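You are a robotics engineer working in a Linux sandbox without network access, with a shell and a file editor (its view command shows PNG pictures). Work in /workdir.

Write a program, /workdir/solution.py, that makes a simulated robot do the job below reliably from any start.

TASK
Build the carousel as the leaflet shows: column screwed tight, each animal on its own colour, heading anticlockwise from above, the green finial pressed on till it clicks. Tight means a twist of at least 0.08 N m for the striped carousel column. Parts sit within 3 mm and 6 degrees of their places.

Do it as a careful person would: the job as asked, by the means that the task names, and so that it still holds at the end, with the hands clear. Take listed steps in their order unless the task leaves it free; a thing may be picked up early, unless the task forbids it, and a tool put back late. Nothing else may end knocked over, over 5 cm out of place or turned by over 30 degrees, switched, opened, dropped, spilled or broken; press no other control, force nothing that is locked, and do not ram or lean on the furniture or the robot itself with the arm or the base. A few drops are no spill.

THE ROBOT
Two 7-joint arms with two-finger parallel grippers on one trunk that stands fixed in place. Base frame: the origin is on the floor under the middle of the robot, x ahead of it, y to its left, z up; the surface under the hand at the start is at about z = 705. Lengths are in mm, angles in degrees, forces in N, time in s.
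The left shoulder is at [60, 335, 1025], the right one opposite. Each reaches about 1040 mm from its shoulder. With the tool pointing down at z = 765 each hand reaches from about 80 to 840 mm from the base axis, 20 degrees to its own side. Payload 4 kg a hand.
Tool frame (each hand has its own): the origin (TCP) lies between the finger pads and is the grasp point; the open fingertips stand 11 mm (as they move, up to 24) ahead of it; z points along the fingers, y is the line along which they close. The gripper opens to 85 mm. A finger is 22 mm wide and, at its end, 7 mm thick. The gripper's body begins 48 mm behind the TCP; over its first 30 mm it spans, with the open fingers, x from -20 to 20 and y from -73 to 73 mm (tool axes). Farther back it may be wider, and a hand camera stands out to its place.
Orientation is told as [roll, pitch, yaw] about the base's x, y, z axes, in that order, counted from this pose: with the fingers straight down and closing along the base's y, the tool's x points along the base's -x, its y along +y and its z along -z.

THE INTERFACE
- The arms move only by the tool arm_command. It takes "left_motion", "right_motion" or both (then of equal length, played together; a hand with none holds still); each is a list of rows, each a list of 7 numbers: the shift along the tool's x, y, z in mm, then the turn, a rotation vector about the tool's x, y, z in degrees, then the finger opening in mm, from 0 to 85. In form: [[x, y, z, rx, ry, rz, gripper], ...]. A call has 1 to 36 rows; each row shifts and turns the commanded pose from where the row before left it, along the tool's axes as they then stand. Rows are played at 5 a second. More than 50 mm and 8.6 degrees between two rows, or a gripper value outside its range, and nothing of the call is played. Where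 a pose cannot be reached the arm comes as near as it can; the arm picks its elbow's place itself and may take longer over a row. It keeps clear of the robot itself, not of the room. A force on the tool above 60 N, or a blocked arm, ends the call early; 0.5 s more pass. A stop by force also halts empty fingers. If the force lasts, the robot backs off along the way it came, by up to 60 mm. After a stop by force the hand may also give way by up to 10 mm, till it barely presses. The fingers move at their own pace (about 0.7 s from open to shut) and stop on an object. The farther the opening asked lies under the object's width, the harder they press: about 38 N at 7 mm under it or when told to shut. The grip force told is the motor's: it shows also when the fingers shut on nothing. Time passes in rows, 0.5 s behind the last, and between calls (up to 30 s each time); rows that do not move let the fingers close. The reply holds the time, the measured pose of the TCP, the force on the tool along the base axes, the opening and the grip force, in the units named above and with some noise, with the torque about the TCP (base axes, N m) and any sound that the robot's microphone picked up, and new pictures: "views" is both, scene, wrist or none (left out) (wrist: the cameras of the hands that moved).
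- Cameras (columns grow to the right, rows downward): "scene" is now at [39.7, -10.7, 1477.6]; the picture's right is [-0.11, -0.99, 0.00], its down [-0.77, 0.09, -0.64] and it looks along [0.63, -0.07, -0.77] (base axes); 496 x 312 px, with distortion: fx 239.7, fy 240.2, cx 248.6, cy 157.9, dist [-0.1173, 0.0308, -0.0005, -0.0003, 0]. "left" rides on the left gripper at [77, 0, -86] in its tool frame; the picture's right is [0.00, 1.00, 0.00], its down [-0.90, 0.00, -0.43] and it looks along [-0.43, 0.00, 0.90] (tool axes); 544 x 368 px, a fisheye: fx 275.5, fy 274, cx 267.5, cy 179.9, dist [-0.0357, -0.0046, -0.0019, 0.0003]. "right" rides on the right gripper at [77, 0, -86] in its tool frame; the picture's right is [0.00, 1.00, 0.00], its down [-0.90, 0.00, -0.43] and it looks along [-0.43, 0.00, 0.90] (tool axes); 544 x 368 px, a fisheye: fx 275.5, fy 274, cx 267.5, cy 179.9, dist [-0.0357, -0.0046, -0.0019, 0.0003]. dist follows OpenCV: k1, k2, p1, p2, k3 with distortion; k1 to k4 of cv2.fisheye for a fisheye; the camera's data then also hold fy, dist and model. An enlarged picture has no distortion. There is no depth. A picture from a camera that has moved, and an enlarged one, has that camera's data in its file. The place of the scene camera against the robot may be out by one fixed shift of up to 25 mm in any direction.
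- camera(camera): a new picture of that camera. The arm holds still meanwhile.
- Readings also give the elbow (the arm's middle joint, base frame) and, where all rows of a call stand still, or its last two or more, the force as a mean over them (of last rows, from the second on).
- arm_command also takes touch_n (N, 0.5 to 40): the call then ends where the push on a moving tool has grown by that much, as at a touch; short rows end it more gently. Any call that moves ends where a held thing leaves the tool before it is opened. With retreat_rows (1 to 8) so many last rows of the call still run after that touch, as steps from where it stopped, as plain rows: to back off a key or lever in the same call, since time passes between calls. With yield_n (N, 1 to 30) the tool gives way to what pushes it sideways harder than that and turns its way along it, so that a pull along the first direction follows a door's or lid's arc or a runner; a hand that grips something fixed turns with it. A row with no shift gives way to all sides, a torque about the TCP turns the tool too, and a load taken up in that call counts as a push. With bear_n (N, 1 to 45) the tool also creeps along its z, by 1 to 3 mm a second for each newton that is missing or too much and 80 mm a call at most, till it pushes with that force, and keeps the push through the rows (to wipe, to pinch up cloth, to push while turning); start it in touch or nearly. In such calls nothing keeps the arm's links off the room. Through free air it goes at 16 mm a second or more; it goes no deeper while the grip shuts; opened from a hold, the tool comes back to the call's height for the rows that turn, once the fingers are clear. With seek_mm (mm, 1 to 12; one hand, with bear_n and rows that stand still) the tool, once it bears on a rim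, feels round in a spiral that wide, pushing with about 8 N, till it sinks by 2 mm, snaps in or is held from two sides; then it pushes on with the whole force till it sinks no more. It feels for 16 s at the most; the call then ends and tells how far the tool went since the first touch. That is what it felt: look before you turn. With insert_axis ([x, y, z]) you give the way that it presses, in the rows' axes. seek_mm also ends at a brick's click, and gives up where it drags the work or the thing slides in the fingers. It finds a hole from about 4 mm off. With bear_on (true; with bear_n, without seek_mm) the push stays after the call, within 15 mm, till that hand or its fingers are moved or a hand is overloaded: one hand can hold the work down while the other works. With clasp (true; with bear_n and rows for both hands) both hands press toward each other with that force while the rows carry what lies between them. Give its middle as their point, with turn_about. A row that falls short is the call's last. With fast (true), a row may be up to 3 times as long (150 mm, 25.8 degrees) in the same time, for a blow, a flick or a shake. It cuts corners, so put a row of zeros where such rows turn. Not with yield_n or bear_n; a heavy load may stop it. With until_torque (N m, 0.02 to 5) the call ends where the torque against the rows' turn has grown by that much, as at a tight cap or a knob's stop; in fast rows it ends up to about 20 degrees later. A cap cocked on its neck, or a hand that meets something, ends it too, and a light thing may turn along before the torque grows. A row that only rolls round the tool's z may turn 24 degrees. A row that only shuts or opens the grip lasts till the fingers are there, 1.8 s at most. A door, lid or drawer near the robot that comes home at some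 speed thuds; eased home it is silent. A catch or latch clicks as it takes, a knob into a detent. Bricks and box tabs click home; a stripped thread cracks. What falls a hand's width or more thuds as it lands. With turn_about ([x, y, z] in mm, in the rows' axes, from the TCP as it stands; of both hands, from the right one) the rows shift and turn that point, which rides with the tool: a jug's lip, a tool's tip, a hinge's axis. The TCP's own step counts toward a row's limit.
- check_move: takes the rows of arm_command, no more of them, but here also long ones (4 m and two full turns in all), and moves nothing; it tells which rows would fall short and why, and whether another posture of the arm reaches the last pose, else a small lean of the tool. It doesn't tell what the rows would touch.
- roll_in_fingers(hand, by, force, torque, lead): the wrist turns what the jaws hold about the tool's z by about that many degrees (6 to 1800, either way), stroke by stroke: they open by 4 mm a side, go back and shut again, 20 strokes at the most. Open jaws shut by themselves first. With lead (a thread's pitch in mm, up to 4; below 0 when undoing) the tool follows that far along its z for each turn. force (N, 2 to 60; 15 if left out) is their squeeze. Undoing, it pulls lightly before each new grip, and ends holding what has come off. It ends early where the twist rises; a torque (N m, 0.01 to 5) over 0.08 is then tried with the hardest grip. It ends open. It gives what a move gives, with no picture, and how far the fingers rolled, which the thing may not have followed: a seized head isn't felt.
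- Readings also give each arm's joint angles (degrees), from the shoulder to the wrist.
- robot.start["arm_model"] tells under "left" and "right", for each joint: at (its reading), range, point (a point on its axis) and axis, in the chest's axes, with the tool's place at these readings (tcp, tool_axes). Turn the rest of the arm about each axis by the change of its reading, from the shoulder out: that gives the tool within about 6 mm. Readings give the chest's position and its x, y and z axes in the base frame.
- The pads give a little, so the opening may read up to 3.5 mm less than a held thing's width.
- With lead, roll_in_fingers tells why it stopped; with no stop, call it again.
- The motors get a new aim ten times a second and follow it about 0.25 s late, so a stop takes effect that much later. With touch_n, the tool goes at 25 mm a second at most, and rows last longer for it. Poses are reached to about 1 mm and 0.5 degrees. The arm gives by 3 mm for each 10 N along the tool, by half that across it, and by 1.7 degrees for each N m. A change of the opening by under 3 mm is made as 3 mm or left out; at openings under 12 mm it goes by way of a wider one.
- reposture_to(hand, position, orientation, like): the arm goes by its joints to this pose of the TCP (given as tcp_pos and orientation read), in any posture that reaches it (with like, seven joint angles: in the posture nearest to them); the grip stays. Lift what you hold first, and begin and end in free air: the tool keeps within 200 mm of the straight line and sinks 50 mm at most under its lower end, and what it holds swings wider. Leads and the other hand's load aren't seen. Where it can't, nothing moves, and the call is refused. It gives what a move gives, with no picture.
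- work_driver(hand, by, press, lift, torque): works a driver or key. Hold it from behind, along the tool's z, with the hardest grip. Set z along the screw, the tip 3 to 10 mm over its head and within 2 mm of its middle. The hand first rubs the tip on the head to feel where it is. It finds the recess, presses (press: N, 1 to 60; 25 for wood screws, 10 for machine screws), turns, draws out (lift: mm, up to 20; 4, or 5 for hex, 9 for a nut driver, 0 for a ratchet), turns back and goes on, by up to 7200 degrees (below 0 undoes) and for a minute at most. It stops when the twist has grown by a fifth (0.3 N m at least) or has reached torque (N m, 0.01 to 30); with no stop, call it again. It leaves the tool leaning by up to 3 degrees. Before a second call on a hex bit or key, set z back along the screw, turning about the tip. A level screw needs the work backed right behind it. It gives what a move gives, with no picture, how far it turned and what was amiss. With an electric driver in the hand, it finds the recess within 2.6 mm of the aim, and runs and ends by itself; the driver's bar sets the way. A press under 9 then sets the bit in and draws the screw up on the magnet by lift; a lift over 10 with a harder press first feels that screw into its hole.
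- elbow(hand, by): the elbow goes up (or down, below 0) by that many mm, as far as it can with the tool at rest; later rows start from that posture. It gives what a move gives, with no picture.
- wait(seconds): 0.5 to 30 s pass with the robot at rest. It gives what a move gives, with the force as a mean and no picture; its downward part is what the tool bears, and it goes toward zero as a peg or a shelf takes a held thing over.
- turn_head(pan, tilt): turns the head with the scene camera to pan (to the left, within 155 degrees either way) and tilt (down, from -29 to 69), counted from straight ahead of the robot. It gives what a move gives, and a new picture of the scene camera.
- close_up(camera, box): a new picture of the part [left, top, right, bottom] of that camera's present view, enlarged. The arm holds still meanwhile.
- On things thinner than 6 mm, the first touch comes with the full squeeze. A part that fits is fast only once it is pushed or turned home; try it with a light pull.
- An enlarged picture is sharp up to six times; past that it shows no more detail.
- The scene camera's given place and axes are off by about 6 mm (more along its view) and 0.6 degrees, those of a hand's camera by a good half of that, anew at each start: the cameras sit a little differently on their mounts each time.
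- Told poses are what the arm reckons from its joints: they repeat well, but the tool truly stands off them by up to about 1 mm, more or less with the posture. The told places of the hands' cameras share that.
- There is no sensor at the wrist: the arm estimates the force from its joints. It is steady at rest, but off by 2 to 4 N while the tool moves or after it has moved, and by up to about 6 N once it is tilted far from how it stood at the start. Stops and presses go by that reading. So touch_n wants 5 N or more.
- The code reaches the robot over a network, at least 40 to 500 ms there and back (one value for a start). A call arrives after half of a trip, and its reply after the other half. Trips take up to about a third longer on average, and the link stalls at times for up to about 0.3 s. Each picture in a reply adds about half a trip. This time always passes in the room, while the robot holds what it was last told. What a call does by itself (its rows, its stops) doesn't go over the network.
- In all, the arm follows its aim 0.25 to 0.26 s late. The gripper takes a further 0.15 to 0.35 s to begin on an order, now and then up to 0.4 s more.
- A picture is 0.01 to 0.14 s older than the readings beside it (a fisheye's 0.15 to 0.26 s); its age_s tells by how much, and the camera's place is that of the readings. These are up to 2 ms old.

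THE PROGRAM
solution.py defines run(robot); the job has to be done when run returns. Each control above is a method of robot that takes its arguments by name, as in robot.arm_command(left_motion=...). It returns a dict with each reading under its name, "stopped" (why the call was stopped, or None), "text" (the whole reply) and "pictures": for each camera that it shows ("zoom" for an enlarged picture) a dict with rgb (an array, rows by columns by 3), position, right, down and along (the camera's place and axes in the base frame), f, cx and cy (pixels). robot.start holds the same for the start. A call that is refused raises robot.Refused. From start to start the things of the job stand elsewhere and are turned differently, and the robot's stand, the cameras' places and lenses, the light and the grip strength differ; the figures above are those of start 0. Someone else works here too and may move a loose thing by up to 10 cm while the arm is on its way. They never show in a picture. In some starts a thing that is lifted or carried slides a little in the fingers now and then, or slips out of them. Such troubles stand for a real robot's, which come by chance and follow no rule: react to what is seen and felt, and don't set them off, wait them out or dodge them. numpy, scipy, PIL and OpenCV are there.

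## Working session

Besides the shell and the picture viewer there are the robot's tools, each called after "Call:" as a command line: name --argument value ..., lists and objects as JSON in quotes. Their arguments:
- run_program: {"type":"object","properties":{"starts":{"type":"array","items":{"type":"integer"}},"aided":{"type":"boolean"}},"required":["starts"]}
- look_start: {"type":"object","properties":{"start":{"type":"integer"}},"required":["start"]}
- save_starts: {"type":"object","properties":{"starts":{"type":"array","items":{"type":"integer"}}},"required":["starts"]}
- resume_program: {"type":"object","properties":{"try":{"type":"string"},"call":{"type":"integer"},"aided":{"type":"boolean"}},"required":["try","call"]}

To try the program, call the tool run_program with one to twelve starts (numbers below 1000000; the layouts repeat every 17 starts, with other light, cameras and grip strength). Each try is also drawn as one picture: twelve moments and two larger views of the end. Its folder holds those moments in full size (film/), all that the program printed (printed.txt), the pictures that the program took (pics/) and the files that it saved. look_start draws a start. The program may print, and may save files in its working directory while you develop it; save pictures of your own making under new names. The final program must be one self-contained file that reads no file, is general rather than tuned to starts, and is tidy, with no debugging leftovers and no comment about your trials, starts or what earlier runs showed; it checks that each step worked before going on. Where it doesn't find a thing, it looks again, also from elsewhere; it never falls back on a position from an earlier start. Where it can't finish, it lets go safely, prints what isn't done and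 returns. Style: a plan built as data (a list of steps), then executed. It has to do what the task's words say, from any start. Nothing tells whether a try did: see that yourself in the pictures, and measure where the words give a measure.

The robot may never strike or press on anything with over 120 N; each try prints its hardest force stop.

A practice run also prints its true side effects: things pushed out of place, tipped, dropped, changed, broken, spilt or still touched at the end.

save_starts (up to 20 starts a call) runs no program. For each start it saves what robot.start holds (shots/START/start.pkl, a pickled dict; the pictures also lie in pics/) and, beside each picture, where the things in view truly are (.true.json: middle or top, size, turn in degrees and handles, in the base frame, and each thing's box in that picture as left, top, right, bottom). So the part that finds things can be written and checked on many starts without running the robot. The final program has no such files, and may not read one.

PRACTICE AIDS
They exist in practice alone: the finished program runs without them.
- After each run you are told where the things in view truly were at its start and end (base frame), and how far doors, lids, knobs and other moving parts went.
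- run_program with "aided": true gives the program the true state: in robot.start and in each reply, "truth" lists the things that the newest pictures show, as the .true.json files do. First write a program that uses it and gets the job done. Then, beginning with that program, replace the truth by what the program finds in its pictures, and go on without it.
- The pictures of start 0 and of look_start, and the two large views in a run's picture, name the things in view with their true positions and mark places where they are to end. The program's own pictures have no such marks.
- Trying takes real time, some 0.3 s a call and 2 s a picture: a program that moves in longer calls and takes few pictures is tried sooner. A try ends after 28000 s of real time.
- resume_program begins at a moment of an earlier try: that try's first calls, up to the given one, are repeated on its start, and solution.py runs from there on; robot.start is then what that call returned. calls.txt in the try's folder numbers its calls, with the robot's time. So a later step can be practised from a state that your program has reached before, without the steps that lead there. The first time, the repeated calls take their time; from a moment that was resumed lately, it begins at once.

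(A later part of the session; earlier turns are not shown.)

```bash
cd /workdir; ls; ls dev runs; wc -l dev/*.py; cat dev/a_geometry.py dev/b_shapes.py
```

```text
dev
pics
runs
shots
solution.py
start0
tmp
dev:
a_geometry.py
b_shapes.py
base0.py
base1.py
base2.py
c_vision.py
cal0.py
cal1.py
cal2.py
d_hand.py
debug.py
e_arm.py
geo.py
mkx.py
mont.py
prof0.py
t1.py
t2.py
t3.py
t4.py
t5.py
t6.py
truth.py
vt.py
x0.py
x1.py
x2.py
x3.py
x3s.py
x4.py

runs:
002_start16
003_start16
004_start16
005_start10
006_start4
007_start9
008_start9
009_start9
010_start9
011_start9
012_start9
   82 dev/a_geometry.py
  163 dev/b_shapes.py
   50 dev/base0.py
   59 dev/base1.py
   72 dev/base2.py
  170 dev/c_vision.py
   44 dev/cal0.py
   22 dev/cal1.py
   20 dev/cal2.py
   48 dev/d_hand.py
   29 dev/debug.py
  100 dev/e_arm.py
   26 dev/geo.py
    7 dev/mkx.py
   19 dev/mont.py
    8 dev/prof0.py
   42 dev/t1.py
    9 dev/t2.py
   22 dev/t3.py
   19 dev/t4.py
   21 dev/t5.py
   16 dev/t6.py
   14 dev/truth.py
   21 dev/vt.py
   47 dev/x0.py
   64 dev/x1.py
   18 dev/x2.py
   49 dev/x3.py
    2 dev/x3s.py
   60 dev/x4.py
 1323 total
"""Builds the toy carousel as its leaflet shows.

Every part is found by fitting a model of its edges to the hand cameras' pictures, taken with a grasp
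chosen for reach and clearance, measured again in the fingers and then put on under a force guard.
Lengths are in mm, angles in degrees, forces in N.  Poses are 4 x 4 matrices in the base frame.
"""
from collections import namedtuple
from itertools import product

import cv2
import numpy as np
from scipy.spatial.transform import Rotation

# ------------------------------------------------------------------------------------------ geometry

X, Y, Z = np.eye(3)
DOWN = np.diag([-1.0, 1.0, -1.0])  # the tool's axes with the fingers straight down
inv, norm = np.linalg.inv, np.linalg.norm


def rot(vector):
    return Rotation.from_rotvec(np.array(vector, float), degrees=True).as_matrix()


def rotvec(matrix):
    return Rotation.from_matrix(matrix).as_rotvec(degrees=True)


def frame(position=(0, 0, 0), axes=np.eye(3)):
    pose = np.eye(4)
    pose[:3, :3], pose[:3, 3] = axes, position
    return pose


def apply(pose, points):
    return np.asarray(points, float) @ pose[:3, :3].T + pose[:3, 3]


def shifted(pose, shift):
    return frame(shift) @ pose


def turned(pose, vector, pivot):
    return frame(pivot, rot(vector)) @ frame(-np.asarray(pivot, float)) @ pose


def unit(vectors):
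    return vectors / (norm(vectors, axis=-1, keepdims=True) + 1e-12)


def wrap(angle, period=360):
    return (angle + period / 2) % period - period / 2


def bearing(vector):
    return np.degrees(np.arctan2(vector[1], vector[0]))


def radial(angle):
    angle = np.radians(angle)
    return np.stack([np.cos(angle), np.sin(angle), 0 * angle], -1)


def swing(start, end):
    """The rotation vector of the shortest turn that takes one direction to another."""
    axis = np.cross(start, end)
    return unit(axis) * np.degrees(np.arctan2(norm(axis), start @ end))


def tilt(pose):
    return norm(swing(Z, pose[:3, 2]))


def heading(pose):
    """The turn about the vertical that is left of a pose once it is set upright."""
    return bearing(rot(swing(pose[:3, 2], Z)) @ pose[:3, 0])


def upright(position, yaw=0.0):
    return frame(position, rot(yaw * Z))


# -------------------------------------------------------------------------------------------- shapes

# Hue, its tolerance, and the saturations at which a colour begins to count and counts in full.
PAINTS = {
    'red': (1, 17, 0.35, 0.6), 'pink': (337, 22, 0.1, 0.27), 'orange': (24, 13, 0.55, 0.75),
    'yellow': (45, 15, 0.55, 0.75), 'gold': (41, 15, 0.45, 0.7), 'green': (115, 42, 0.2, 0.42),
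    'teal': (172, 28, 0.15, 0.35), 'blue': (214, 24, 0.2, 0.42),
}
CHANNELS = list(PAINTS) + ['white', 'light']


def stroke(corners, spacing, closed=True):
    """Points along a line through corners, with their tangents."""
    corners = np.asarray(corners, float)
    points, tangents = [], []
    for a, b in zip(corners, np.roll(corners, -1, 0) if closed else corners[1:]):
        count = max(1, round(norm(b - a) / spacing))
        points.append(a + np.outer((np.arange(count) + 0.5) / count, b - a))
        tangents.append(np.tile(unit(b - a), (count, 1)))
    return np.vstack(points), np.vstack(tangents)


def arc(centre, radius, start=0, end=360, spacing=1.5):
    count = max(8, round(abs(np.radians(end - start)) * radius / spacing))
    return np.asarray(centre, float) + radius * radial(np.linspace(start, end, count + 1))


class Shape:
    """A solid, turned about z or (given a width) cut out of a board, and the edges seen on it.

    The section is listed anticlockwise as (radius or x, z).  An edge sample holds its place, its tangent,
    the way to its coloured side, and the normals of the faces that meet there.
    """
    GRID, MARGIN = 0.25, 12

    def __init__(self, section, paint, width=None):
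        self.section, self.paint, self.width = np.array(section, float), paint, width
        whole = self.section if width else np.vstack([self.section, self.section[::-1] * [-1, 1]])
        self.corner = whole.min(0) - self.MARGIN
        size = np.ceil((np.ptp(whole, axis=0) + 2 * self.MARGIN) / self.GRID).astype(int)
        solid = np.zeros(size[::-1], np.uint8)
        cv2.fillPoly(solid, [np.round((whole - self.corner) / self.GRID).astype(np.int32)], 1)
        outer, inner = (cv2.distanceTransform(mask, cv2.DIST_L2, 5) for mask in (1 - solid, solid))
        self.field = (outer - inner) * self.GRID
        line = stroke(self.section, 3)[0]
        if width:
            self.skin = np.vstack([np.insert(line, 1, y, 1) for y in np.linspace(-width / 2, width / 2, 5)])
        else:
            self.skin = np.vstack([arc(z * Z, r, spacing=4) for r, z in line])
        self.centre = (self.skin.min(0) + self.skin.max(0)) / 2
        self.radius = norm(self.skin - self.centre, axis=1).max()
        self.edges, self.channels, self.drawn = np.zeros((0, 5, 3)), np.zeros(0, int), np.zeros(0, bool)

    def distance(self, points):
        """The signed distance from the solid, up to about MARGIN."""
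        across = points[..., 0] if self.width else np.hypot(points[..., 0], points[..., 1])
        i, j = (np.clip(np.round((v - self.corner[k]) / self.GRID), 0, self.field.shape[1 - k] - 1).astype(int)
                for k, v in enumerate((across, points[..., 2])))
        return np.maximum(self.field[j, i], abs(points[..., 1]) - self.width / 2) if self.width else self.field[j, i]

    def add(self, channel, points, tangents, first, second=None):
        """With two normals an edge counts where it is on the outline; with one it is drawn on that face."""
        inward = np.cross(first, tangents) if second is None else -(first + second)
        edges = np.stack(np.broadcast_arrays(points, tangents, unit(inward), first,
                                             first if second is None else second), -2).reshape(-1, 5, 3)
        self.edges = np.vstack([self.edges, edges])
        self.channels = np.append(self.channels, np.full(len(edges), CHANNELS.index(channel)))
        self.drawn = np.append(self.drawn, np.full(len(edges), second is None))

    def draw(self, channel, corners, normal=Z, spacing=1.5):
        """A line on a face, with the channel high on its left."""
        self.add(channel, *stroke(corners, spacing, closed=False), normal)
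        return self

    def outline(self, channel=None, heights=(-1, 999), spacing=1.2):
        channel = channel or self.paint
        corners = np.insert(self.section, 1, 0, 1)
        sides = unit(np.roll(corners, -1, 0) - corners)
        normals = np.cross(Y, sides)
        for k, (corner, normal, before) in enumerate(zip(corners, normals, np.roll(normals, 1, 0))):
            points, tangents = stroke([corner, corners[(k + 1) % len(corners)]], spacing, closed=False)
            keep = (points[:, 2] >= heights[0]) & (points[:, 2] <= heights[1])
            convex = before @ sides[k] < -1e-3 and heights[0] <= corner[2] <= heights[1]
            if self.width:
                for side in (-Y, Y):
                    self.add(channel, points + side * self.width / 2, tangents, side, normal)
                if convex:
                    ends = [corner - Y * self.width / 2, corner + Y * self.width / 2]
                    self.add(channel, *stroke(ends, spacing, closed=False), before, normal)
                continue
            for angle in np.arange(0, 360, 4) if abs(normal[0]) > 1e-3 and points[0, 0] > 0 else []:
                turn, back, on = (rot((angle + d) * Z) for d in (0, -2, 2))
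                self.add(channel, points[keep] @ turn.T, tangents[keep] @ turn.T, back @ normal, on @ normal)
            if convex and corner[0] > 0:
                out = arc([0, 0, 0], corner[0], spacing=spacing)[:-1] / corner[0]
                self.add(channel, corner[0] * out + corner[2] * Z, np.cross(Z, out),
                         before[0] * out + before[2] * Z, normal[0] * out + normal[2] * Z)
        return self


def animal(section, paint):
    shape = Shape(section, paint, width=20).outline()
    back = shape.skin[(abs(shape.skin[:, 0]) < 6) & (shape.skin[:, 1] == 0) & (shape.skin[:, 2] > 20)]
    back = back[np.argsort(back[:, 0])]
    bore = arc([0, 0, 0], 4.4, 360, 0, spacing=0.8)
    bore[:, 2] = np.interp(bore[:, 0], back[:, 0], back[:, 2])
    return shape.draw('light', bore)


def foot():
    return Shape([(0, 0), (62, 0), (66, 2), (66, 14), (20, 20), (7, 20), (7, 60), (6, 61), (4, 61), (4, 72), (0, 72)],
                 'teal').outline(heights=(1, 19), spacing=2)


def ring():
    shape = Shape([(7.4, 0), (19, 0), (20, 1), (20, 11), (19, 12), (7.4, 12)], 'orange').outline(spacing=0.8)
    return shape.draw('light', arc(12 * Z, 7.4, 360, 0, 0.8)).draw('light', arc(0 * Z, 7.4, spacing=0.8), -Z)


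def platform():
    shape = Shape([(0, 0), (75, 0), (75, 14), (16, 14), (16, 28), (0, 28)], 'white').outline(heights=(0, 14), spacing=3)
    patch = np.vstack([arc([53, 0, 14], 19, 160, 420), [[61, 17.2, 14], [42.7, 32, 14], [36.5, 9.4, 14]]])
    for angle, paint in zip(range(0, 360, 90), PATCHES):
        turn = rot(angle * Z).T
        shape.draw(paint, patch @ turn).draw(paint, arc([53, 0, 14], 5.7, 360, 0, 1) @ turn)
    return shape


def column():
    shape = Shape([(0, 0), (13, 0), (13, 62), (12, 63), (4.5, 63), (4.5, 101), (3, 101), (3, 109), (0, 109)], 'red')
    out = radial(np.arange(0, 360, 5))
    for low in 5 + 15 * np.arange(4):
        shape.outline(heights=(low + 0.5, low + 5.5), spacing=0.7)
        for height, way in ((low, 1), (low + 6, -1)):
            shape.add('red', 13 * out + height * Z, way * np.cross(Z, out), out)
    return shape


def canopy():
    shape = Shape([(0, 0), (74, 0), (74, 8), (42, 8), (13, 26), (13, 38), (0, 38)], 'red')
    angles = np.arange(0, 360, 1.5)
    rim, along = stroke((72 + 2 * abs(np.sin(np.radians(8 * angles))))[:, None] * radial(angles), 3)
    for face, height in ((-Z, 0), (Z, 8)):
        shape.add('red', rim + height * Z, along, face, np.cross(along, Z))
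    for angle in range(0, 360, 45):
        white = [13 * radial(angle + 33.75) + 26 * Z, *arc(8 * Z, 42, angle + 33.75, angle + 11.25),
                 13 * radial(angle + 11.25) + 26 * Z]
        shape.draw('red', white, unit(18 * radial(angle + 22.5) + 29 * Z))
    for angle in range(0, 360, 90):
        shape.draw('light', arc(53 * radial(angle) + 8 * Z, 5.2, 360, 0, 0.8))
    return shape


def pole():
    return Shape([(0, 0), (2.6, 0), (4, 1.5), (4, 98.5), (2.6, 100), (0, 100)], 'gold').outline(spacing=0.8)


def finial():
    return Shape([(0, 0), (9, 0), (9, 9), (11.3, 16), (11.5, 19), (8, 25), (1.5, 27.2), (0, 27.2)],
                 'green').outline(spacing=0.6)


PATCHES = ['red', 'yellow', 'blue', 'pink']  # anticlockwise round the platform
```

```bash
cd /workdir; cat dev/c_vision.py dev/d_hand.py dev/e_arm.py
```

```text
# -------------------------------------------------------------------------------------------- vision

Fit = namedtuple('Fit', 'pose share count')  # share: the part of the visible edges that was found


class Shot:
    """A picture with its camera's pose; hidden(points) tells where other things are in the way."""

    def __init__(self, picture, camera, hidden=None):
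        self.picture, self.camera, self.hidden = picture, camera, hidden
        self.rgb = cv2.GaussianBlur(picture['rgb'].astype(np.float32), (0, 0), 0.7)
        self.focal = np.array([picture['f'], picture.get('fy', picture['f'])])
        self.middle = np.array([picture['cx'], picture['cy']])
        self.size = np.array(self.rgb.shape[1::-1])
        self.maps = {}

    def project(self, points, camera=None):
        local = apply(inv(self.camera if camera is None else camera), points)
        off = norm(local[..., :2], axis=-1) + 1e-9
        if self.picture.get('model') == 'fisheye':
            angle = np.arctan2(off, local[..., 2])
            spread = angle * np.polyval([*self.picture['dist'][::-1], 1], angle ** 2)
        else:
            spread = off / np.maximum(local[..., 2], 1e-3)
        return self.middle + self.focal * local[..., :2] * (spread / off)[..., None]

    def point(self, pixel, height):
        """Where the ray of a pixel meets a level plane."""
        flat = (np.asarray(pixel) - self.middle) / self.focal
        if self.picture.get('model') == 'fisheye':
            angles = np.linspace(0, 1.4, 200)
            spread = angles * np.polyval([*self.picture['dist'][::-1], 1], angles ** 2)
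            flat = unit(flat) * np.tan(np.interp(norm(flat), spread, angles))
        ray = self.camera[:3, :3] @ [*flat, 1]
        return self.camera[:3, 3] + ray * (height - self.camera[2, 3]) / min(ray[2], -1e-3)

    def channel(self, name):
        if name not in self.maps:
            top = self.rgb.max(2)
            saturation = (top - self.rgb.min(2)) / (top + 5)
            if name == 'light':
                self.maps[name] = np.log(top + 10)
            elif name == 'white':
                self.maps[name] = np.clip((0.6 - saturation) * 3, 0, 1.5) * np.clip(top / 30 - 1, 0, 1)
            else:
                hue, tolerance, low, high = PAINTS[name]
                off = abs(wrap(cv2.cvtColor(self.rgb, cv2.COLOR_RGB2HSV)[..., 0] - hue))
                self.maps[name] = (np.clip((saturation - low) / (high - low), 0, 1)
                                   * np.clip(2.5 * (1 - off / tolerance), 0, 1))
        return self.maps[name]

    def sample(self, channels, pixels):
        """Values at pixels (one row for each edge sample), each row in its own channel."""
        values = np.zeros(pixels.shape[:2], np.float32)
        for index in np.unique(channels):
            rows = channels == index
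            values[rows] = remap(self.channel(CHANNELS[index]), pixels[rows])
        return values

    def edges(self, shape, pose, check=True):
        """The indices of the edge samples in view, their pixels, inward normals and pixels per mm."""
        eye = apply(inv(pose), self.camera[:3, 3])
        sight = unit(eye - shape.edges[:, 0])
        first, second = (np.einsum('ij,ij->i', sight, shape.edges[:, k]) for k in (3, 4))
        index = np.flatnonzero(np.where(shape.drawn, first > 0.15, first * second < 0))
        points, tangents, inward = (shape.edges[index, k] for k in range(3))
        pixels, ahead, inside = (self.project(apply(pose, points + 0.1 * step)) for step in (0, tangents, inward))
        normals = unit(ahead - pixels) @ [[0, 1], [-1, 0]]
        normals *= np.sign(np.einsum('ij,ij->i', normals, inside - pixels))[:, None]
        scale = self.focal[0] / norm(eye - points, axis=1)
        keep = (abs(pixels - self.size / 2) < self.size / 2 - 5).all(1) & (norm(ahead - pixels, axis=1) > 0.025 * scale)
        if check:
            steps = np.arange(1.5, 2 * shape.radius, 2.0)[:, None, None] * sight[index]
            keep &= ~(shape.distance(points + steps) < -0.5).any(0)
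            keep &= ~(shape.distance(points - steps) < -0.5).any(0) | shape.drawn[index]
            if self.hidden:
                keep &= ~self.hidden(apply(pose, points))
        return index[keep], pixels[keep], normals[keep], scale[keep]

    def seek(self, channels, pixels, normals, reach):
        """How far along its normal the picture's edge lies from each sample (pixels); nan where there is none."""
        steps = np.arange(-np.ceil(reach.max()) - 4, np.ceil(reach.max()) + 4.1, 0.5)
        lines = pixels[:, None] + steps[:, None] * normals[:, None]
        values = self.sample(channels, lines)
        rise = np.pad(values[:, 8:] - values[:, :-8], ((0, 0), (4, 4)))
        rise *= abs(steps) <= reach[:, None]
        best = np.clip(np.argmax(rise * (1 - 0.3 * abs(steps) / reach[:, None]), 1), 7, len(steps) - 8)
        rows = np.arange(len(best))
        colours = remap(self.rgb, lines[rows[:, None], best[:, None] + np.arange(-7, 8)])
        change = colours[:, -3:].mean(1) - colours[:, :3].mean(1)
        slope = np.maximum(np.einsum('ijk,ik->ij', np.diff(colours, axis=1), change), 0) ** 2 + 1e-9
        found = steps[best] + slope @ (np.arange(14) - 6.5) * 0.5 / slope.sum(1)
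        return np.where(rise[rows, best] > 0.27, found, np.nan)


def remap(image, pixels):
    return cv2.remap(image, pixels.astype(np.float32), None, cv2.INTER_LINEAR, borderMode=cv2.BORDER_REPLICATE)


def nudged(pose, change, pivot):
    return shifted(turned(pose, change[3:6], pivot), change[:3])


def fit(shape, shots, guess, spread, reach=4.0, mount=None):
    """Refines a pose by the edges in the shots.

    spread: how far the guess may be out, along and about the base's axes.  Given a mount, the camera's
    place on the hand is refined too: mount is changed in place, and the shots' cameras with it.
    """
    spread = np.array([*spread, *([5, 5, 5, 0.5, 0.5, 0.5] if mount is not None else [])], float)
    pivot, change = apply(guess, shape.centre), np.zeros(len(spread))
    cameras = [shot.camera for shot in shots]

    def state(change):
        shift = np.eye(4) if mount is None else frame(change[6:9], rot(change[9:]))
        return nudged(guess, change, pivot), shift

    for width in [reach] * 2 + [max(reach * 0.6 ** k, 0.8) for k in range(1, 6)]:
        pose, shift = state(change)
        trials = [state(change + 0.01 * step) for step in np.eye(len(change))]
        slopes, misses, total = [np.zeros((0, len(change)))], [np.zeros(0)], 0
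        for shot, camera in zip(shots, cameras):
            shot.camera = camera @ shift
            index, pixels, normals, scale = shot.edges(shape, pose)
            total += len(index)
            if len(index):
                miss = shot.seek(shape.channels[index], pixels, normals, np.maximum(width * scale, 2.0)) / scale
                moved = np.array([shot.project(apply(p, shape.edges[index, 0]), camera @ s) for p, s in trials])
                slope = np.einsum('kij,ij->ik', moved - pixels, normals) / 0.01 / scale[:, None]
                slopes.append(slope[np.isfinite(miss)])
                misses.append(miss[np.isfinite(miss)])
        slope, miss = np.vstack(slopes), np.concatenate(misses)
        step = np.zeros(len(change))
        for _ in range(4):
            weight = 4 / (1 + ((miss - slope @ step) / (0.3 * width)) ** 2) ** 2
            step = np.linalg.solve(slope.T * weight @ slope + np.diag(spread ** -2.0),
                                   slope.T * weight @ miss - change / spread ** 2)
        change += step
    pose, shift = state(change)
    for shot, camera in zip(shots, cameras):
        shot.camera = camera @ shift
    if mount is not None:
        mount[:] = mount @ shift
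    count = int((abs(miss - slope @ step) < 0.5).sum())
    return Fit(pose, count / max(total, 1), count)


def search(shape, shot, poses, shifts, blur=2.5, keep=4):
    """The few poses, out of each of poses moved by each of shifts, whose edges suit the picture best."""
    ranked = []
    for pose in poses:
        index, pixels, normals, scale = shot.edges(shape, pose, check=False)
        pick = np.arange(len(index))[::1 + len(index) // 250]
        if len(pick) < 10:
            continue
        centre = apply(pose, shape.centre)
        moves = shot.project(centre + shifts) - shot.project(centre)
        inner, outer = (shot.sample(shape.channels[index[pick]],
                                    (pixels + way * blur * scale[:, None] * normals)[pick, None] + moves)
                        for way in (1, -1))
        scores = np.clip(inner - outer, -1, 1).mean(0)
        ranked.append((scores.max(), shifted(pose, shifts[scores.argmax()])))
    return [pose for _, pose in sorted(ranked, key=lambda entry: -entry[0])[:keep]]


def grid(reach, step, first=X, second=Y):
    steps = np.arange(-reach, reach + 0.1, step)
    return np.array([a * first + b * second for a, b in product(steps, steps)])


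# ---------------------------------------------------------------------------------------------- hand

def fingertip(opening):
    """How far the fingertips stand ahead of the TCP: they swing forward as they close."""
    return 11 + 0.95 * (np.sqrt(57.1 ** 2 - (opening / 2 - 4.9) ** 2) - 43)


def bar(start, end, *half):
    """A box from one point to another: its pose and its half sizes."""
    start, end = np.array(start, float), np.array(end, float)
    along = unit(end - start)
    across = X if along[0] == 0 else np.cross(Y, along)
    return frame((start + end) / 2, np.stack([across, np.cross(along, across), along], 1)), [*half, norm(end - start) / 2]


class Hand:
    """The gripper with its camera and wrist at one opening, as boxes in the tool's frame."""

    def __init__(self, opening):
        half, tip = opening / 2, fingertip(opening)
        links = [((half + 3.5, tip), (half + 3.5, tip - 38), 11, 3.5),
                 ((half + 10.5, tip - 6), (half + 10.5, tip - 42), 7.5, 4),
                 ((half + 1, tip - 47), (half + 29, tip - 48), 14, 7),
                 ((half + 23, tip - 47), (59 + opening / 9, -74 - opening / 6), 14, 7),
                 ((half + 7.7, tip - 47), (12.7, -80), 19, 6.5)]
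        boxes = [bar((0, side * a[0], a[1]), (0, side * b[0], b[1]), *size) for a, b, *size in links for side in (1, -1)]
        boxes += [bar((0, 0, -49), (0, 0, -70), 14, 30), bar((0, 0, -70), (0, 0, -100), 14, 46),
                  bar((0, 0, -98), (0, 0, -350), 40, 40), bar((-43, 0, -82), (-43, 0, -122), 13, 15),
                  bar((75, 0, -82), (86, 0, -107), 14, 14), bar((36, 0, -118), (70, 0, -102), 7, 7),
                  bar((60, 0, -130), (60, 0, -172), 22, 52)]
        self.frames = np.array([inv(pose) for pose, _ in boxes])
        self.sizes = np.array([size for _, size in boxes])[:, None]

    def local(self, points):
        return points @ self.frames[:, :3, :3].transpose(0, 2, 1) + self.frames[:, None, :3, 3]

    def distance(self, points):
        over = abs(self.local(points)) - self.sizes
        return (norm(np.maximum(over, 0), axis=2) + np.minimum(over.max(2), 0)).min(0)

    def hides(self, eye, points, margin=1.2):
        """Which points the fingers and the palm hide from an eye."""
        start = self.local(eye[None])[:12]
        way = self.local(points)[:12] - start + 1e-9
        ends = np.stack([(side * (self.sizes[:12] + margin) - start) / way for side in (1, -1)])
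        return (np.maximum(ends.min(0).max(2), 0) < np.minimum(ends.max(0).min(2), 1)).any(0)


# ----------------------------------------------------------------------------------------------- arm

def attitude(yaw, lean=(0, 0, 0)):
    """The tool's axes, turned by yaw about the vertical and then leaned by a rotation vector."""
    return rot(lean) @ rot(yaw * Z) @ DOWN


def yaw_and_lean(pose):
    lean = swing(-Z, pose[:3, 2])
    return bearing(rot(-lean) @ pose[:3, :3] @ DOWN @ X), lean


class Arm:
    WRIST, LONGEST, SHORTEST = 309.5, 728, 290  # from the TCP to the wrist; from the shoulder to the wrist

    def __init__(self, robot, side):
        self.robot, self.side, self.sign = robot, side, 1 if side == 'left' else -1
        self.shoulder = np.array([60, 335 * self.sign, 1025])
        self.read(robot.start)
        self.gap = min(self.opening, 85)
        picture = robot.start['pictures'][side]
        self.mount = inv(self.pose) @ camera_pose(picture)

    def read(self, reply):
        def reading(name):
            return np.array(reply[f'{self.side}_{name}'], float)
        turn = Rotation.from_euler('xyz', reading('orientation'), degrees=True).as_matrix()
        self.pose, self.opening = frame(reading('tcp_pos'), turn @ DOWN), float(reading('opening'))
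        self.force, self.joints, self.reply = reading('contact_force'), reading('joint angles'), reply
        return reply

    def wrist(self, pose):
        return pose[:3, 3] - self.WRIST * pose[:3, 2] - self.shoulder

    def roll(self, pose):
        """About what the last joint reads at a pose."""
        return wrap(160 - self.sign * (yaw_and_lean(pose)[0] - bearing(self.wrist(pose)))) + 20

    def path(self, end, start=None, step=45.0):
        """Poses along the straight line, with the turn taken the way that the last joint allows."""
        roll = self.joints[6] if start is None else self.roll(start)
        start = self.pose if start is None else start
        (yaw, lean), (end_yaw, end_lean) = yaw_and_lean(start), yaw_and_lean(end)
        turn, shift = wrap(end_yaw - yaw), end[:3, 3] - start[:3, 3]
        if abs(turn) > 25:
            roll -= self.sign * (turn - wrap(bearing(self.wrist(end)) - bearing(self.wrist(start))))
            turn -= self.sign * 360 * round((self.roll(end) - roll) / 360)
        count = int(np.ceil(max(norm(shift) / step, np.hypot(turn, norm(end_lean - lean)) / 8.2, 1)))
        return [frame(start[:3, 3] + t * shift, attitude(yaw + t * turn, lean + t * (end_lean - lean)))
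                for t in np.arange(1, count + 1) / count]

    def follow(self, poses, still=0, **options):
        """Plays poses as rows; false if the call was stopped."""
        steps = [inv(a) @ b for a, b in zip([self.pose] + poses, poses)] + [np.eye(4)] * still
        rows = [[*map(float, step[:3, 3]), *map(float, rotvec(step[:3, :3])), float(self.gap)] for step in steps]
        for first in range(0, len(rows), 36):
            self.read(self.robot.arm_command(**{f'{self.side}_motion': rows[first:first + 36]}, **options))
            DEBUG.call(self, poses, options)
            if self.reply['stopped']:
                return False
        return True

    def move(self, pose, step=45.0, still=0, **options):
        return self.follow(self.path(pose, step=step), still, **options)

    def settle(self, pose, within=0.35):
        """Moves to a pose and takes out what is left of the error."""
        for _ in range(5):
            self.move(pose, still=1)
            if norm(self.pose[:3, 3] - pose[:3, 3]) < within and norm(rotvec(self.pose[:3, :3] @ pose[:3, :3].T)) < 0.5:
                break

    def grip(self, gap):
        self.gap = float(np.clip(gap, 0, 85))
        self.follow([], still=1)

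    def shot(self, centre=None, radius=None):
        """A picture from the hand's camera: the whole view, or enlarged on a ball."""
        tool, hand = self.pose.copy(), Hand(self.opening)
        camera = tool @ self.mount
        if centre is None:
            picture = self.robot.camera(camera=self.side)['pictures'][self.side]
        else:
            lens = Shot(self.robot.start['pictures'][self.side], camera)
            half = np.clip(lens.focal[0] * np.arcsin(min(radius / norm(centre - camera[:3, 3]), 0.9)), 45, 170)
            middle = np.clip(lens.project(centre), half, lens.size - half)
            picture = self.robot.close_up(camera=self.side, box=[*map(float, middle - half), *map(float, middle + half)])
            picture = picture['pictures']['zoom']
            told = camera_pose(picture)
            camera = camera @ frame(axes=rot(rotvec((tool @ self.told)[:3, :3].T @ told[:3, :3])))
        shot = Shot(picture, camera, lambda points: hand.hides(self.mount[:3, 3], apply(inv(tool), points)))
        DEBUG.shot(self, shot)
        return shot


def camera_pose(picture):
    axes = np.array([picture['right'], picture['down'], picture['along']], float).T
    return frame(picture['position'], Rotation.from_matrix(axes).as_matrix())
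```

```bash
cd /workdir; cat dev/debug.py dev/prof0.py dev/truth.py dev/mkx.py dev/vt.py dev/mont.py; python3 dev/truth.py
```

```text
import pickle, time
np.set_printoptions(precision=2, suppress=True, linewidth=200)
def show(T): return f'{T[:3,3]} yaw {heading(T):.1f} tilt {swing(Z,T[:3,2])[:2]}'
def overlay(shot,items,s=1,gain=1.3):
    im=cv2.resize(np.clip(shot.picture['rgb'][:,:,::-1]*float(gain),0,255).astype(np.uint8),None,fx=s,fy=s,interpolation=cv2.INTER_CUBIC)
    for shape,pose in items:
        index,pixels,normals,scale=shot.edges(shape,pose)
        if not len(index): continue
        miss=shot.seek(shape.channels[index],pixels,normals,np.maximum(.8*scale,2))/scale
        for u,m in zip(pixels,miss):
            c=(0,255,0) if abs(m)<.25 else (255,255,0) if abs(m)<.5 else (255,0,255)
            cv2.circle(im,tuple(int(v) for v in ((u+.5)*s-.5)*16),14,c,-1,cv2.LINE_AA,4)
    return im
class Debug:
    n=0; verbose=True; keep=True
    def say(s,*a): print(*a)
    def call(s,arm,poses,options):
        keys=('left_','right_','clock','chest','head pan','left joints allow','right joints allow')
        notes=[l for l in arm.reply['text'].split('\n') if l and not l.startswith(keys)]
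        e=f'{arm.pose[:3,3]} err {arm.pose[:3,3]-poses[-1][:3,3]} {rotvec(arm.pose[:3,:3]@poses[-1][:3,:3].T)}' if poses else ''
        if s.verbose or notes: print(f"   t{arm.reply['clock']:.0f}",arm.side[0],len(poses),e,'F',arm.force,'M',np.array(arm.reply[arm.side+'_ft_torque']),'o',arm.opening,'q',np.round(arm.joints).astype(int),options or '',notes or '')
    def shot(s,arm,shot):
        s.n+=1; shot.number=s.n
        if s.keep: pickle.dump(dict(picture=shot.picture,tool=arm.pose.copy(),side=arm.side,opening=arm.opening,camera=shot.camera.copy(),mount=arm.mount.copy()),open(f's{s.n:03d}.pkl','wb'))
    def fit(s,name,shape,shots,r,draw=True):
        print(' FIT',name,[x.number for x in shots],show(r.pose),round(r.share,2),r.count)
        if draw:
            for x in shots[-2:]: cv2.imwrite(f'f{x.number:03d}_{name}.jpg',overlay(x,[(shape,r.pose)]))
DEBUG=Debug()
import numpy as np
def cv(px,x0,y0,hole,dz):
    return [(round((a-x0)/12-33-hole,2),round(48-(b-y0)/12-dz,2)) for a,b in px]
PROF={
'dog':cv([(147,574),(264,574),(264,463),(360,467),(420,464),(494,453),(494,574),(600,574),(600,313),(640,298),(660,284),(743,275),(743,205),(697,191),(680,155),(650,131),(610,120),(565,119),(518,70),(510,135),(488,185),(488,266),(400,255),(330,253),(240,266),(160,298),(85,186),(51,205),(121,381),(147,402)],0,0,-.8,.17),
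'fish':cv([(1010,573),(1391,573),(1352,479),(1410,463),(1470,433),(1510,390),(1522,343),(1510,302),(1470,258),(1430,234),(1382,220),(1320,143),(1312,207),(1245,203),(1165,207),(1090,226),(1030,256),(982,301),(853,192),(853,490),(982,389),(1028,431),(1078,458)],792,0,0,.25),
'duck':cv([(205,1184),(540,1184),(578,1108),(610,1072),(621,1032),(610,990),(619,902),(655,860),(741,839),(741,818),(645,785),(625,750),(595,726),(550,716),(505,730),(475,765),(465,815),(478,865),(497,908),(430,895),(360,890),(270,897),(188,920),(50,850),(102,1010),(97,1032),(107,1072),(145,1113),(175,1130)],0,612,-1.2,.33),
'rabbit':cv([(979,1177),(1430,1177),(1408,1108),(1386,1100),(1395,1040),(1400,990),(1440,984),(1480,966),(1510,930),(1521,888),(1510,845),(1480,810),(1440,795),(1396,792),(1394,720),(1378,670),(1350,641),(1325,660),(1310,710),(1308,770),(1318,830),(1295,888),(1220,866),(1140,858),(1060,868),(990,900),(940,945),(920,988),(885,992),(858,1015),(846,1050),(858,1085),(885,1105),(915,1107),(950,1092),(979,1118)],792,612,-.5,.9)}
import json
def truth(s):
    T={}
    for c in ('scene','left','right'):
        d=json.load(open(f'/workdir/shots/{s%17}/pics/000_{c}.true.json'))
        for t in d['things']:
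            k=t['name'].split()[-1]
            e=(*t['centre'],t['yaw'],t['tilt'])
            if e not in T.setdefault(k,[]): T[k].append(e)
    return T
if __name__=='__main__':
  for s in range(17):
    T=truth(s)
    print(s,' '.join(f"{k[:4]}"+str([tuple(int(x) for x in (e if k in('duck','rabbit','tray') else e[:2])) for e in v]).replace(' ','').strip('[]') for k,v in T.items()))
import sys,re; sys.path.insert(0,'/workdir/dev')
from truth import truth
D='/workdir/dev/'
src=''.join(open(D+f+'.py').read() for f in ('a_geometry','b_shapes','c_vision','d_hand','e_arm','debug','prof0'))
src+=f'\nTR={truth(int(sys.argv[1]))}\n'
for f in sys.argv[2:]: src+=open(D+f+'.py').read()+'\n'
open('/workdir/solution.py','w').write(src); compile(src,'s','exec')
import sys, glob, pickle, time; sys.path.insert(0,'/workdir/dev')
for f in ('a_geometry','b_shapes','c_vision','d_hand'): exec(open(f'/workdir/dev/{f}.py').read())
from mont import mont
np.set_printoptions(precision=2, suppress=True, linewidth=170)
def NN(side): return frame([76.7,0,-86.9 if side=='left' else -85.5],np.array([[0,1,0],[-.9028,0,-.43],[-.43,0,.9028]]).T)
MOUNT={'004':[-3.96,4.19,7.42,.35,-.18,.24],'005':[-3.41,0.75,3.5,-0.03,0.04,-0.4],'006':[-2.55,1.76,1.55,.07,.15,-.43]}
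def shot_of(f):
    p=pickle.load(open(f,'rb')); d=MOUNT[f.split('/')[-2][:3]]
    T=p['tool'] if 'tool' in p else frame(p['tcp'],p['R'])
    return Shot(p,T@NN(p.get('side','left'))@frame(d[:3],rot(d[3:])))
def overlay(shot,items,s=1,gain=1.3):
    im=cv2.resize(np.clip(shot.picture["rgb"][:,:,::-1]*float(gain),0,255).astype(np.uint8),None,fx=s,fy=s,interpolation=cv2.INTER_CUBIC)
    for shape,pose in items:
        index,pixels,normals,scale=shot.edges(shape,pose)
        if not len(index): continue
        miss=shot.seek(shape.channels[index],pixels,normals,np.maximum(.8*scale,2))/scale
        for u,m in zip(pixels,miss):
            c=(0,255,0) if abs(m)<.25 else (255,255,0) if abs(m)<.5 else (255,0,255)
            cv2.circle(im,tuple(int(v) for v in ((u+.5)*s-.5)*16),14,c,-1,cv2.LINE_AA,4)
    return im
def show(T): return f'{T[:3,3]} yaw {heading(T):.2f} tilt {swing(Z,T[:3,2])[:2]}'
import sys, cv2, numpy as np, glob
def mont(files, out, cols=3, size=None, rot=False, label=True):
    ims=[]
    for f in files:
        im=cv2.imread(f) if isinstance(f,str) else f
        if rot: im=im[::-1,::-1].copy()
        if size: 
            s=size/max(im.shape[:2]); im=cv2.resize(im,None,fx=s,fy=s,interpolation=cv2.INTER_AREA if s<1 else cv2.INTER_CUBIC)
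        if label and isinstance(f,str): cv2.putText(im,f.split('/')[-1],(4,14),0,0.5,(0,255,255),1)
        ims.append(im)
    H=max(i.shape[0] for i in ims); W=max(i.shape[1] for i in ims)
    rows=(len(ims)+cols-1)//cols
    M=np.zeros((rows*H,cols*W,3),np.uint8)
    for k,i in enumerate(ims):
        M[k//cols*H:k//cols*H+i.shape[0],k%cols*W:k%cols*W+i.shape[1]]=i
    cv2.imwrite(out,M)
if __name__=='__main__':
    a=sys.argv[1:]
    mont(a[4:],a[0],int(a[1]),int(a[2]) or None,int(a[3]))
0 foot(647,-20) ring(711,147) plat(659,296) pole(563,-233),(613,-233),(663,-233),(713,-233) dog(541,329) duck(633,-539,725,119,0) fish(545,215) rabb(552,-424,733,-80,0) cano(668,-383) colu(631,146) fini(556,137) tray(638,-338,718,-90,0),(629,246,712,-89,0)
1 foot(659,-62) ring(724,111) plat(683,264) pole(560,-245),(610,-245),(660,-245),(710,-245) dog(567,304) duck(530,-305,731,-149,0) fish(564,190) rabb(533,-393,734,-14,3) cano(665,-395) colu(644,116) fini(569,112) tray(650,215,712,-93,0),(635,-350,718,-90,0)
2 foot(541,-106) ring(652,69) plat(622,224) pole(490,-289),(540,-283),(589,-277),(639,-271) dog(509,273) duck(488,-379,731,92,0) fish(497,160) rabb(502,-479,733,-73,0) cano(612,-425) colu(573,79) fini(497,81) tray(577,-384,718,-83,0),(586,178,712,-97,0)
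3 foot(671,55) ring(718,281) plat(654,426) pole(560,-145),(610,-145),(660,-145),(710,-145) dog(533,449) duck(547,-234,731,85,0) fish(547,336) rabb(536,-321,733,154,0) cano(661,-284) colu(638,274) fini(564,259) tray(635,-250,718,-90,0),(629,373,712,-85,0)
4 foot(731,-154) ring(806,37) plat(770,191) pole(662,-337),(712,-336),(762,-334),(812,-333) dog(656,236) duck(651,-426,731,87,0) fish(648,123) rabb(656,-528,733,-78,0) cano(771,-484) colu(726,45) fini(651,44) tray(740,-440,718,-88,0),(736,144,712,-95,0)
5 foot(638,-105) ring(723,110),(835,-320) plat(687,264) pole(561,-291),(611,-292),(661,-293),(711,-294) dog(573,309) duck(630,-327,731,-166,0) fish(565,196) rabb(585,-565,731,-157,11) cano(663,-443) colu(643,118) fini(568,117) tray(634,-398,718,-91,0)
6 foot(613,-22) ring(762,149) plat(707,297) pole(611,-207),(661,-211),(711,-215),(760,-219) dog(588,326) duck(591,-295,731,80,0) fish(595,213) rabb(585,-396,733,-85,0) cano(704,-365) colu(682,146) fini(608,135) tray(679,246,712,-88,0),(677,-318,718,-95,0)
7 foot(707,-78) ring(806,92) plat(767,246) pole(639,-281),(689,-277),(738,-273),(788,-270) dog(652,288) duck(633,-371,731,89,0) fish(647,174) rabb(700,-578,727,119,0) cano(755,-423) colu(726,98) fini(651,95) tray(722,-380,718,-86,0)
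8 foot(610,27) ring(693,236) plat(654,389) pole(560,-145),(610,-145),(660,-145),(710,-145) dog(539,432) duck(535,-355,731,41,0) fish(533,318) rabb(547,-445,715,148,90) cano(685,-294) colu(613,242) fini(538,239) tray(620,341,712,-94,0),(635,-250,718,-90,0)
9 foot(632,-57) ring(716,115) plat(674,268) pole(560,-245),(610,-245),(660,-245),(710,-245) dog(558,308) duck(547,-334,731,85,0) fish(555,194) rabb(549,-435,733,-80,0) cano(665,-395) colu(636,120) fini(560,116) tray(641,219,712,-93,0),(635,-350,718,-90,0)
10 foot(654,-120) ring(801,100) plat(749,250) pole(660,-295),(710,-295),(760,-295),(810,-295) dog(631,282) duck(647,-384,731,85,0) fish(635,168) rabb(718,-583,727,11,0) cano(765,-445) colu(721,99) fini(646,90) tray(735,-400,718,-90,0),(720,199,712,-89,0)
11 foot(697,-19) ring(753,158) plat(711,311) pole(614,-172),(664,-174),(714,-176),(764,-179) dog(595,351) duck(585,-274,731,72,0) fish(592,237) rabb(669,-490,727,43,0) cano(709,-282) colu(673,162) fini(598,158) tray(678,262,712,-93,0),(684,-280,718,-93,0)
12 foot(598,-111) ring(695,58) plat(660,213) pole(560,-295),(610,-295),(660,-295),(710,-295) dog(546,258) duck(542,-335,731,-1,0) fish(538,144) rabb(535,-520,733,-105,0) cano(665,-445) colu(615,66) fini(540,65) tray(625,166,712,-96,0),(635,-400,718,-90,0)
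13 foot(674,49) ring(770,215) plat(753,372) pole(605,-159),(655,-158),(705,-156),(755,-155) dog(646,431) duck(595,-249,731,87,0) fish(624,319) rabb(602,-377,733,100,0) cano(715,-306) colu(692,232) fini(617,241) tray(684,-262,718,-88,0),(713,330,712,-103,0)
14 foot(517,-122) ring(642,114),(785,-320) plat(591,264) pole(501,-290),(551,-291),(601,-293),(651,-294) dog(473,297) duck(515,-572,726,-73,9) fish(477,183) rabb(485,-480,733,-82,0) cano(602,-443) colu(562,114) fini(488,105) tray(573,-397,718,-92,0)
15 foot(643,-58) ring(765,169) plat(708,317) pole(613,-208),(663,-212),(713,-216),(762,-220) dog(589,345) duck(593,-296,731,81,0) fish(597,231) rabb(618,-541,727,-19,0) cano(706,-366) colu(685,165) fini(611,154) tray(680,-319,718,-94,0),(680,265,712,-87,0)
16 foot(521,33) ring(655,247) plat(627,402) pole(497,-134),(547,-134),(597,-134),(647,-134) dog(515,452) duck(484,-223,731,85,0) fish(502,339) rabb(485,-324,733,-80,0) cano(620,-246) colu(576,258) fini(501,260) tray(590,357,712,-98,0),(572,-239,718,-90,0)
```

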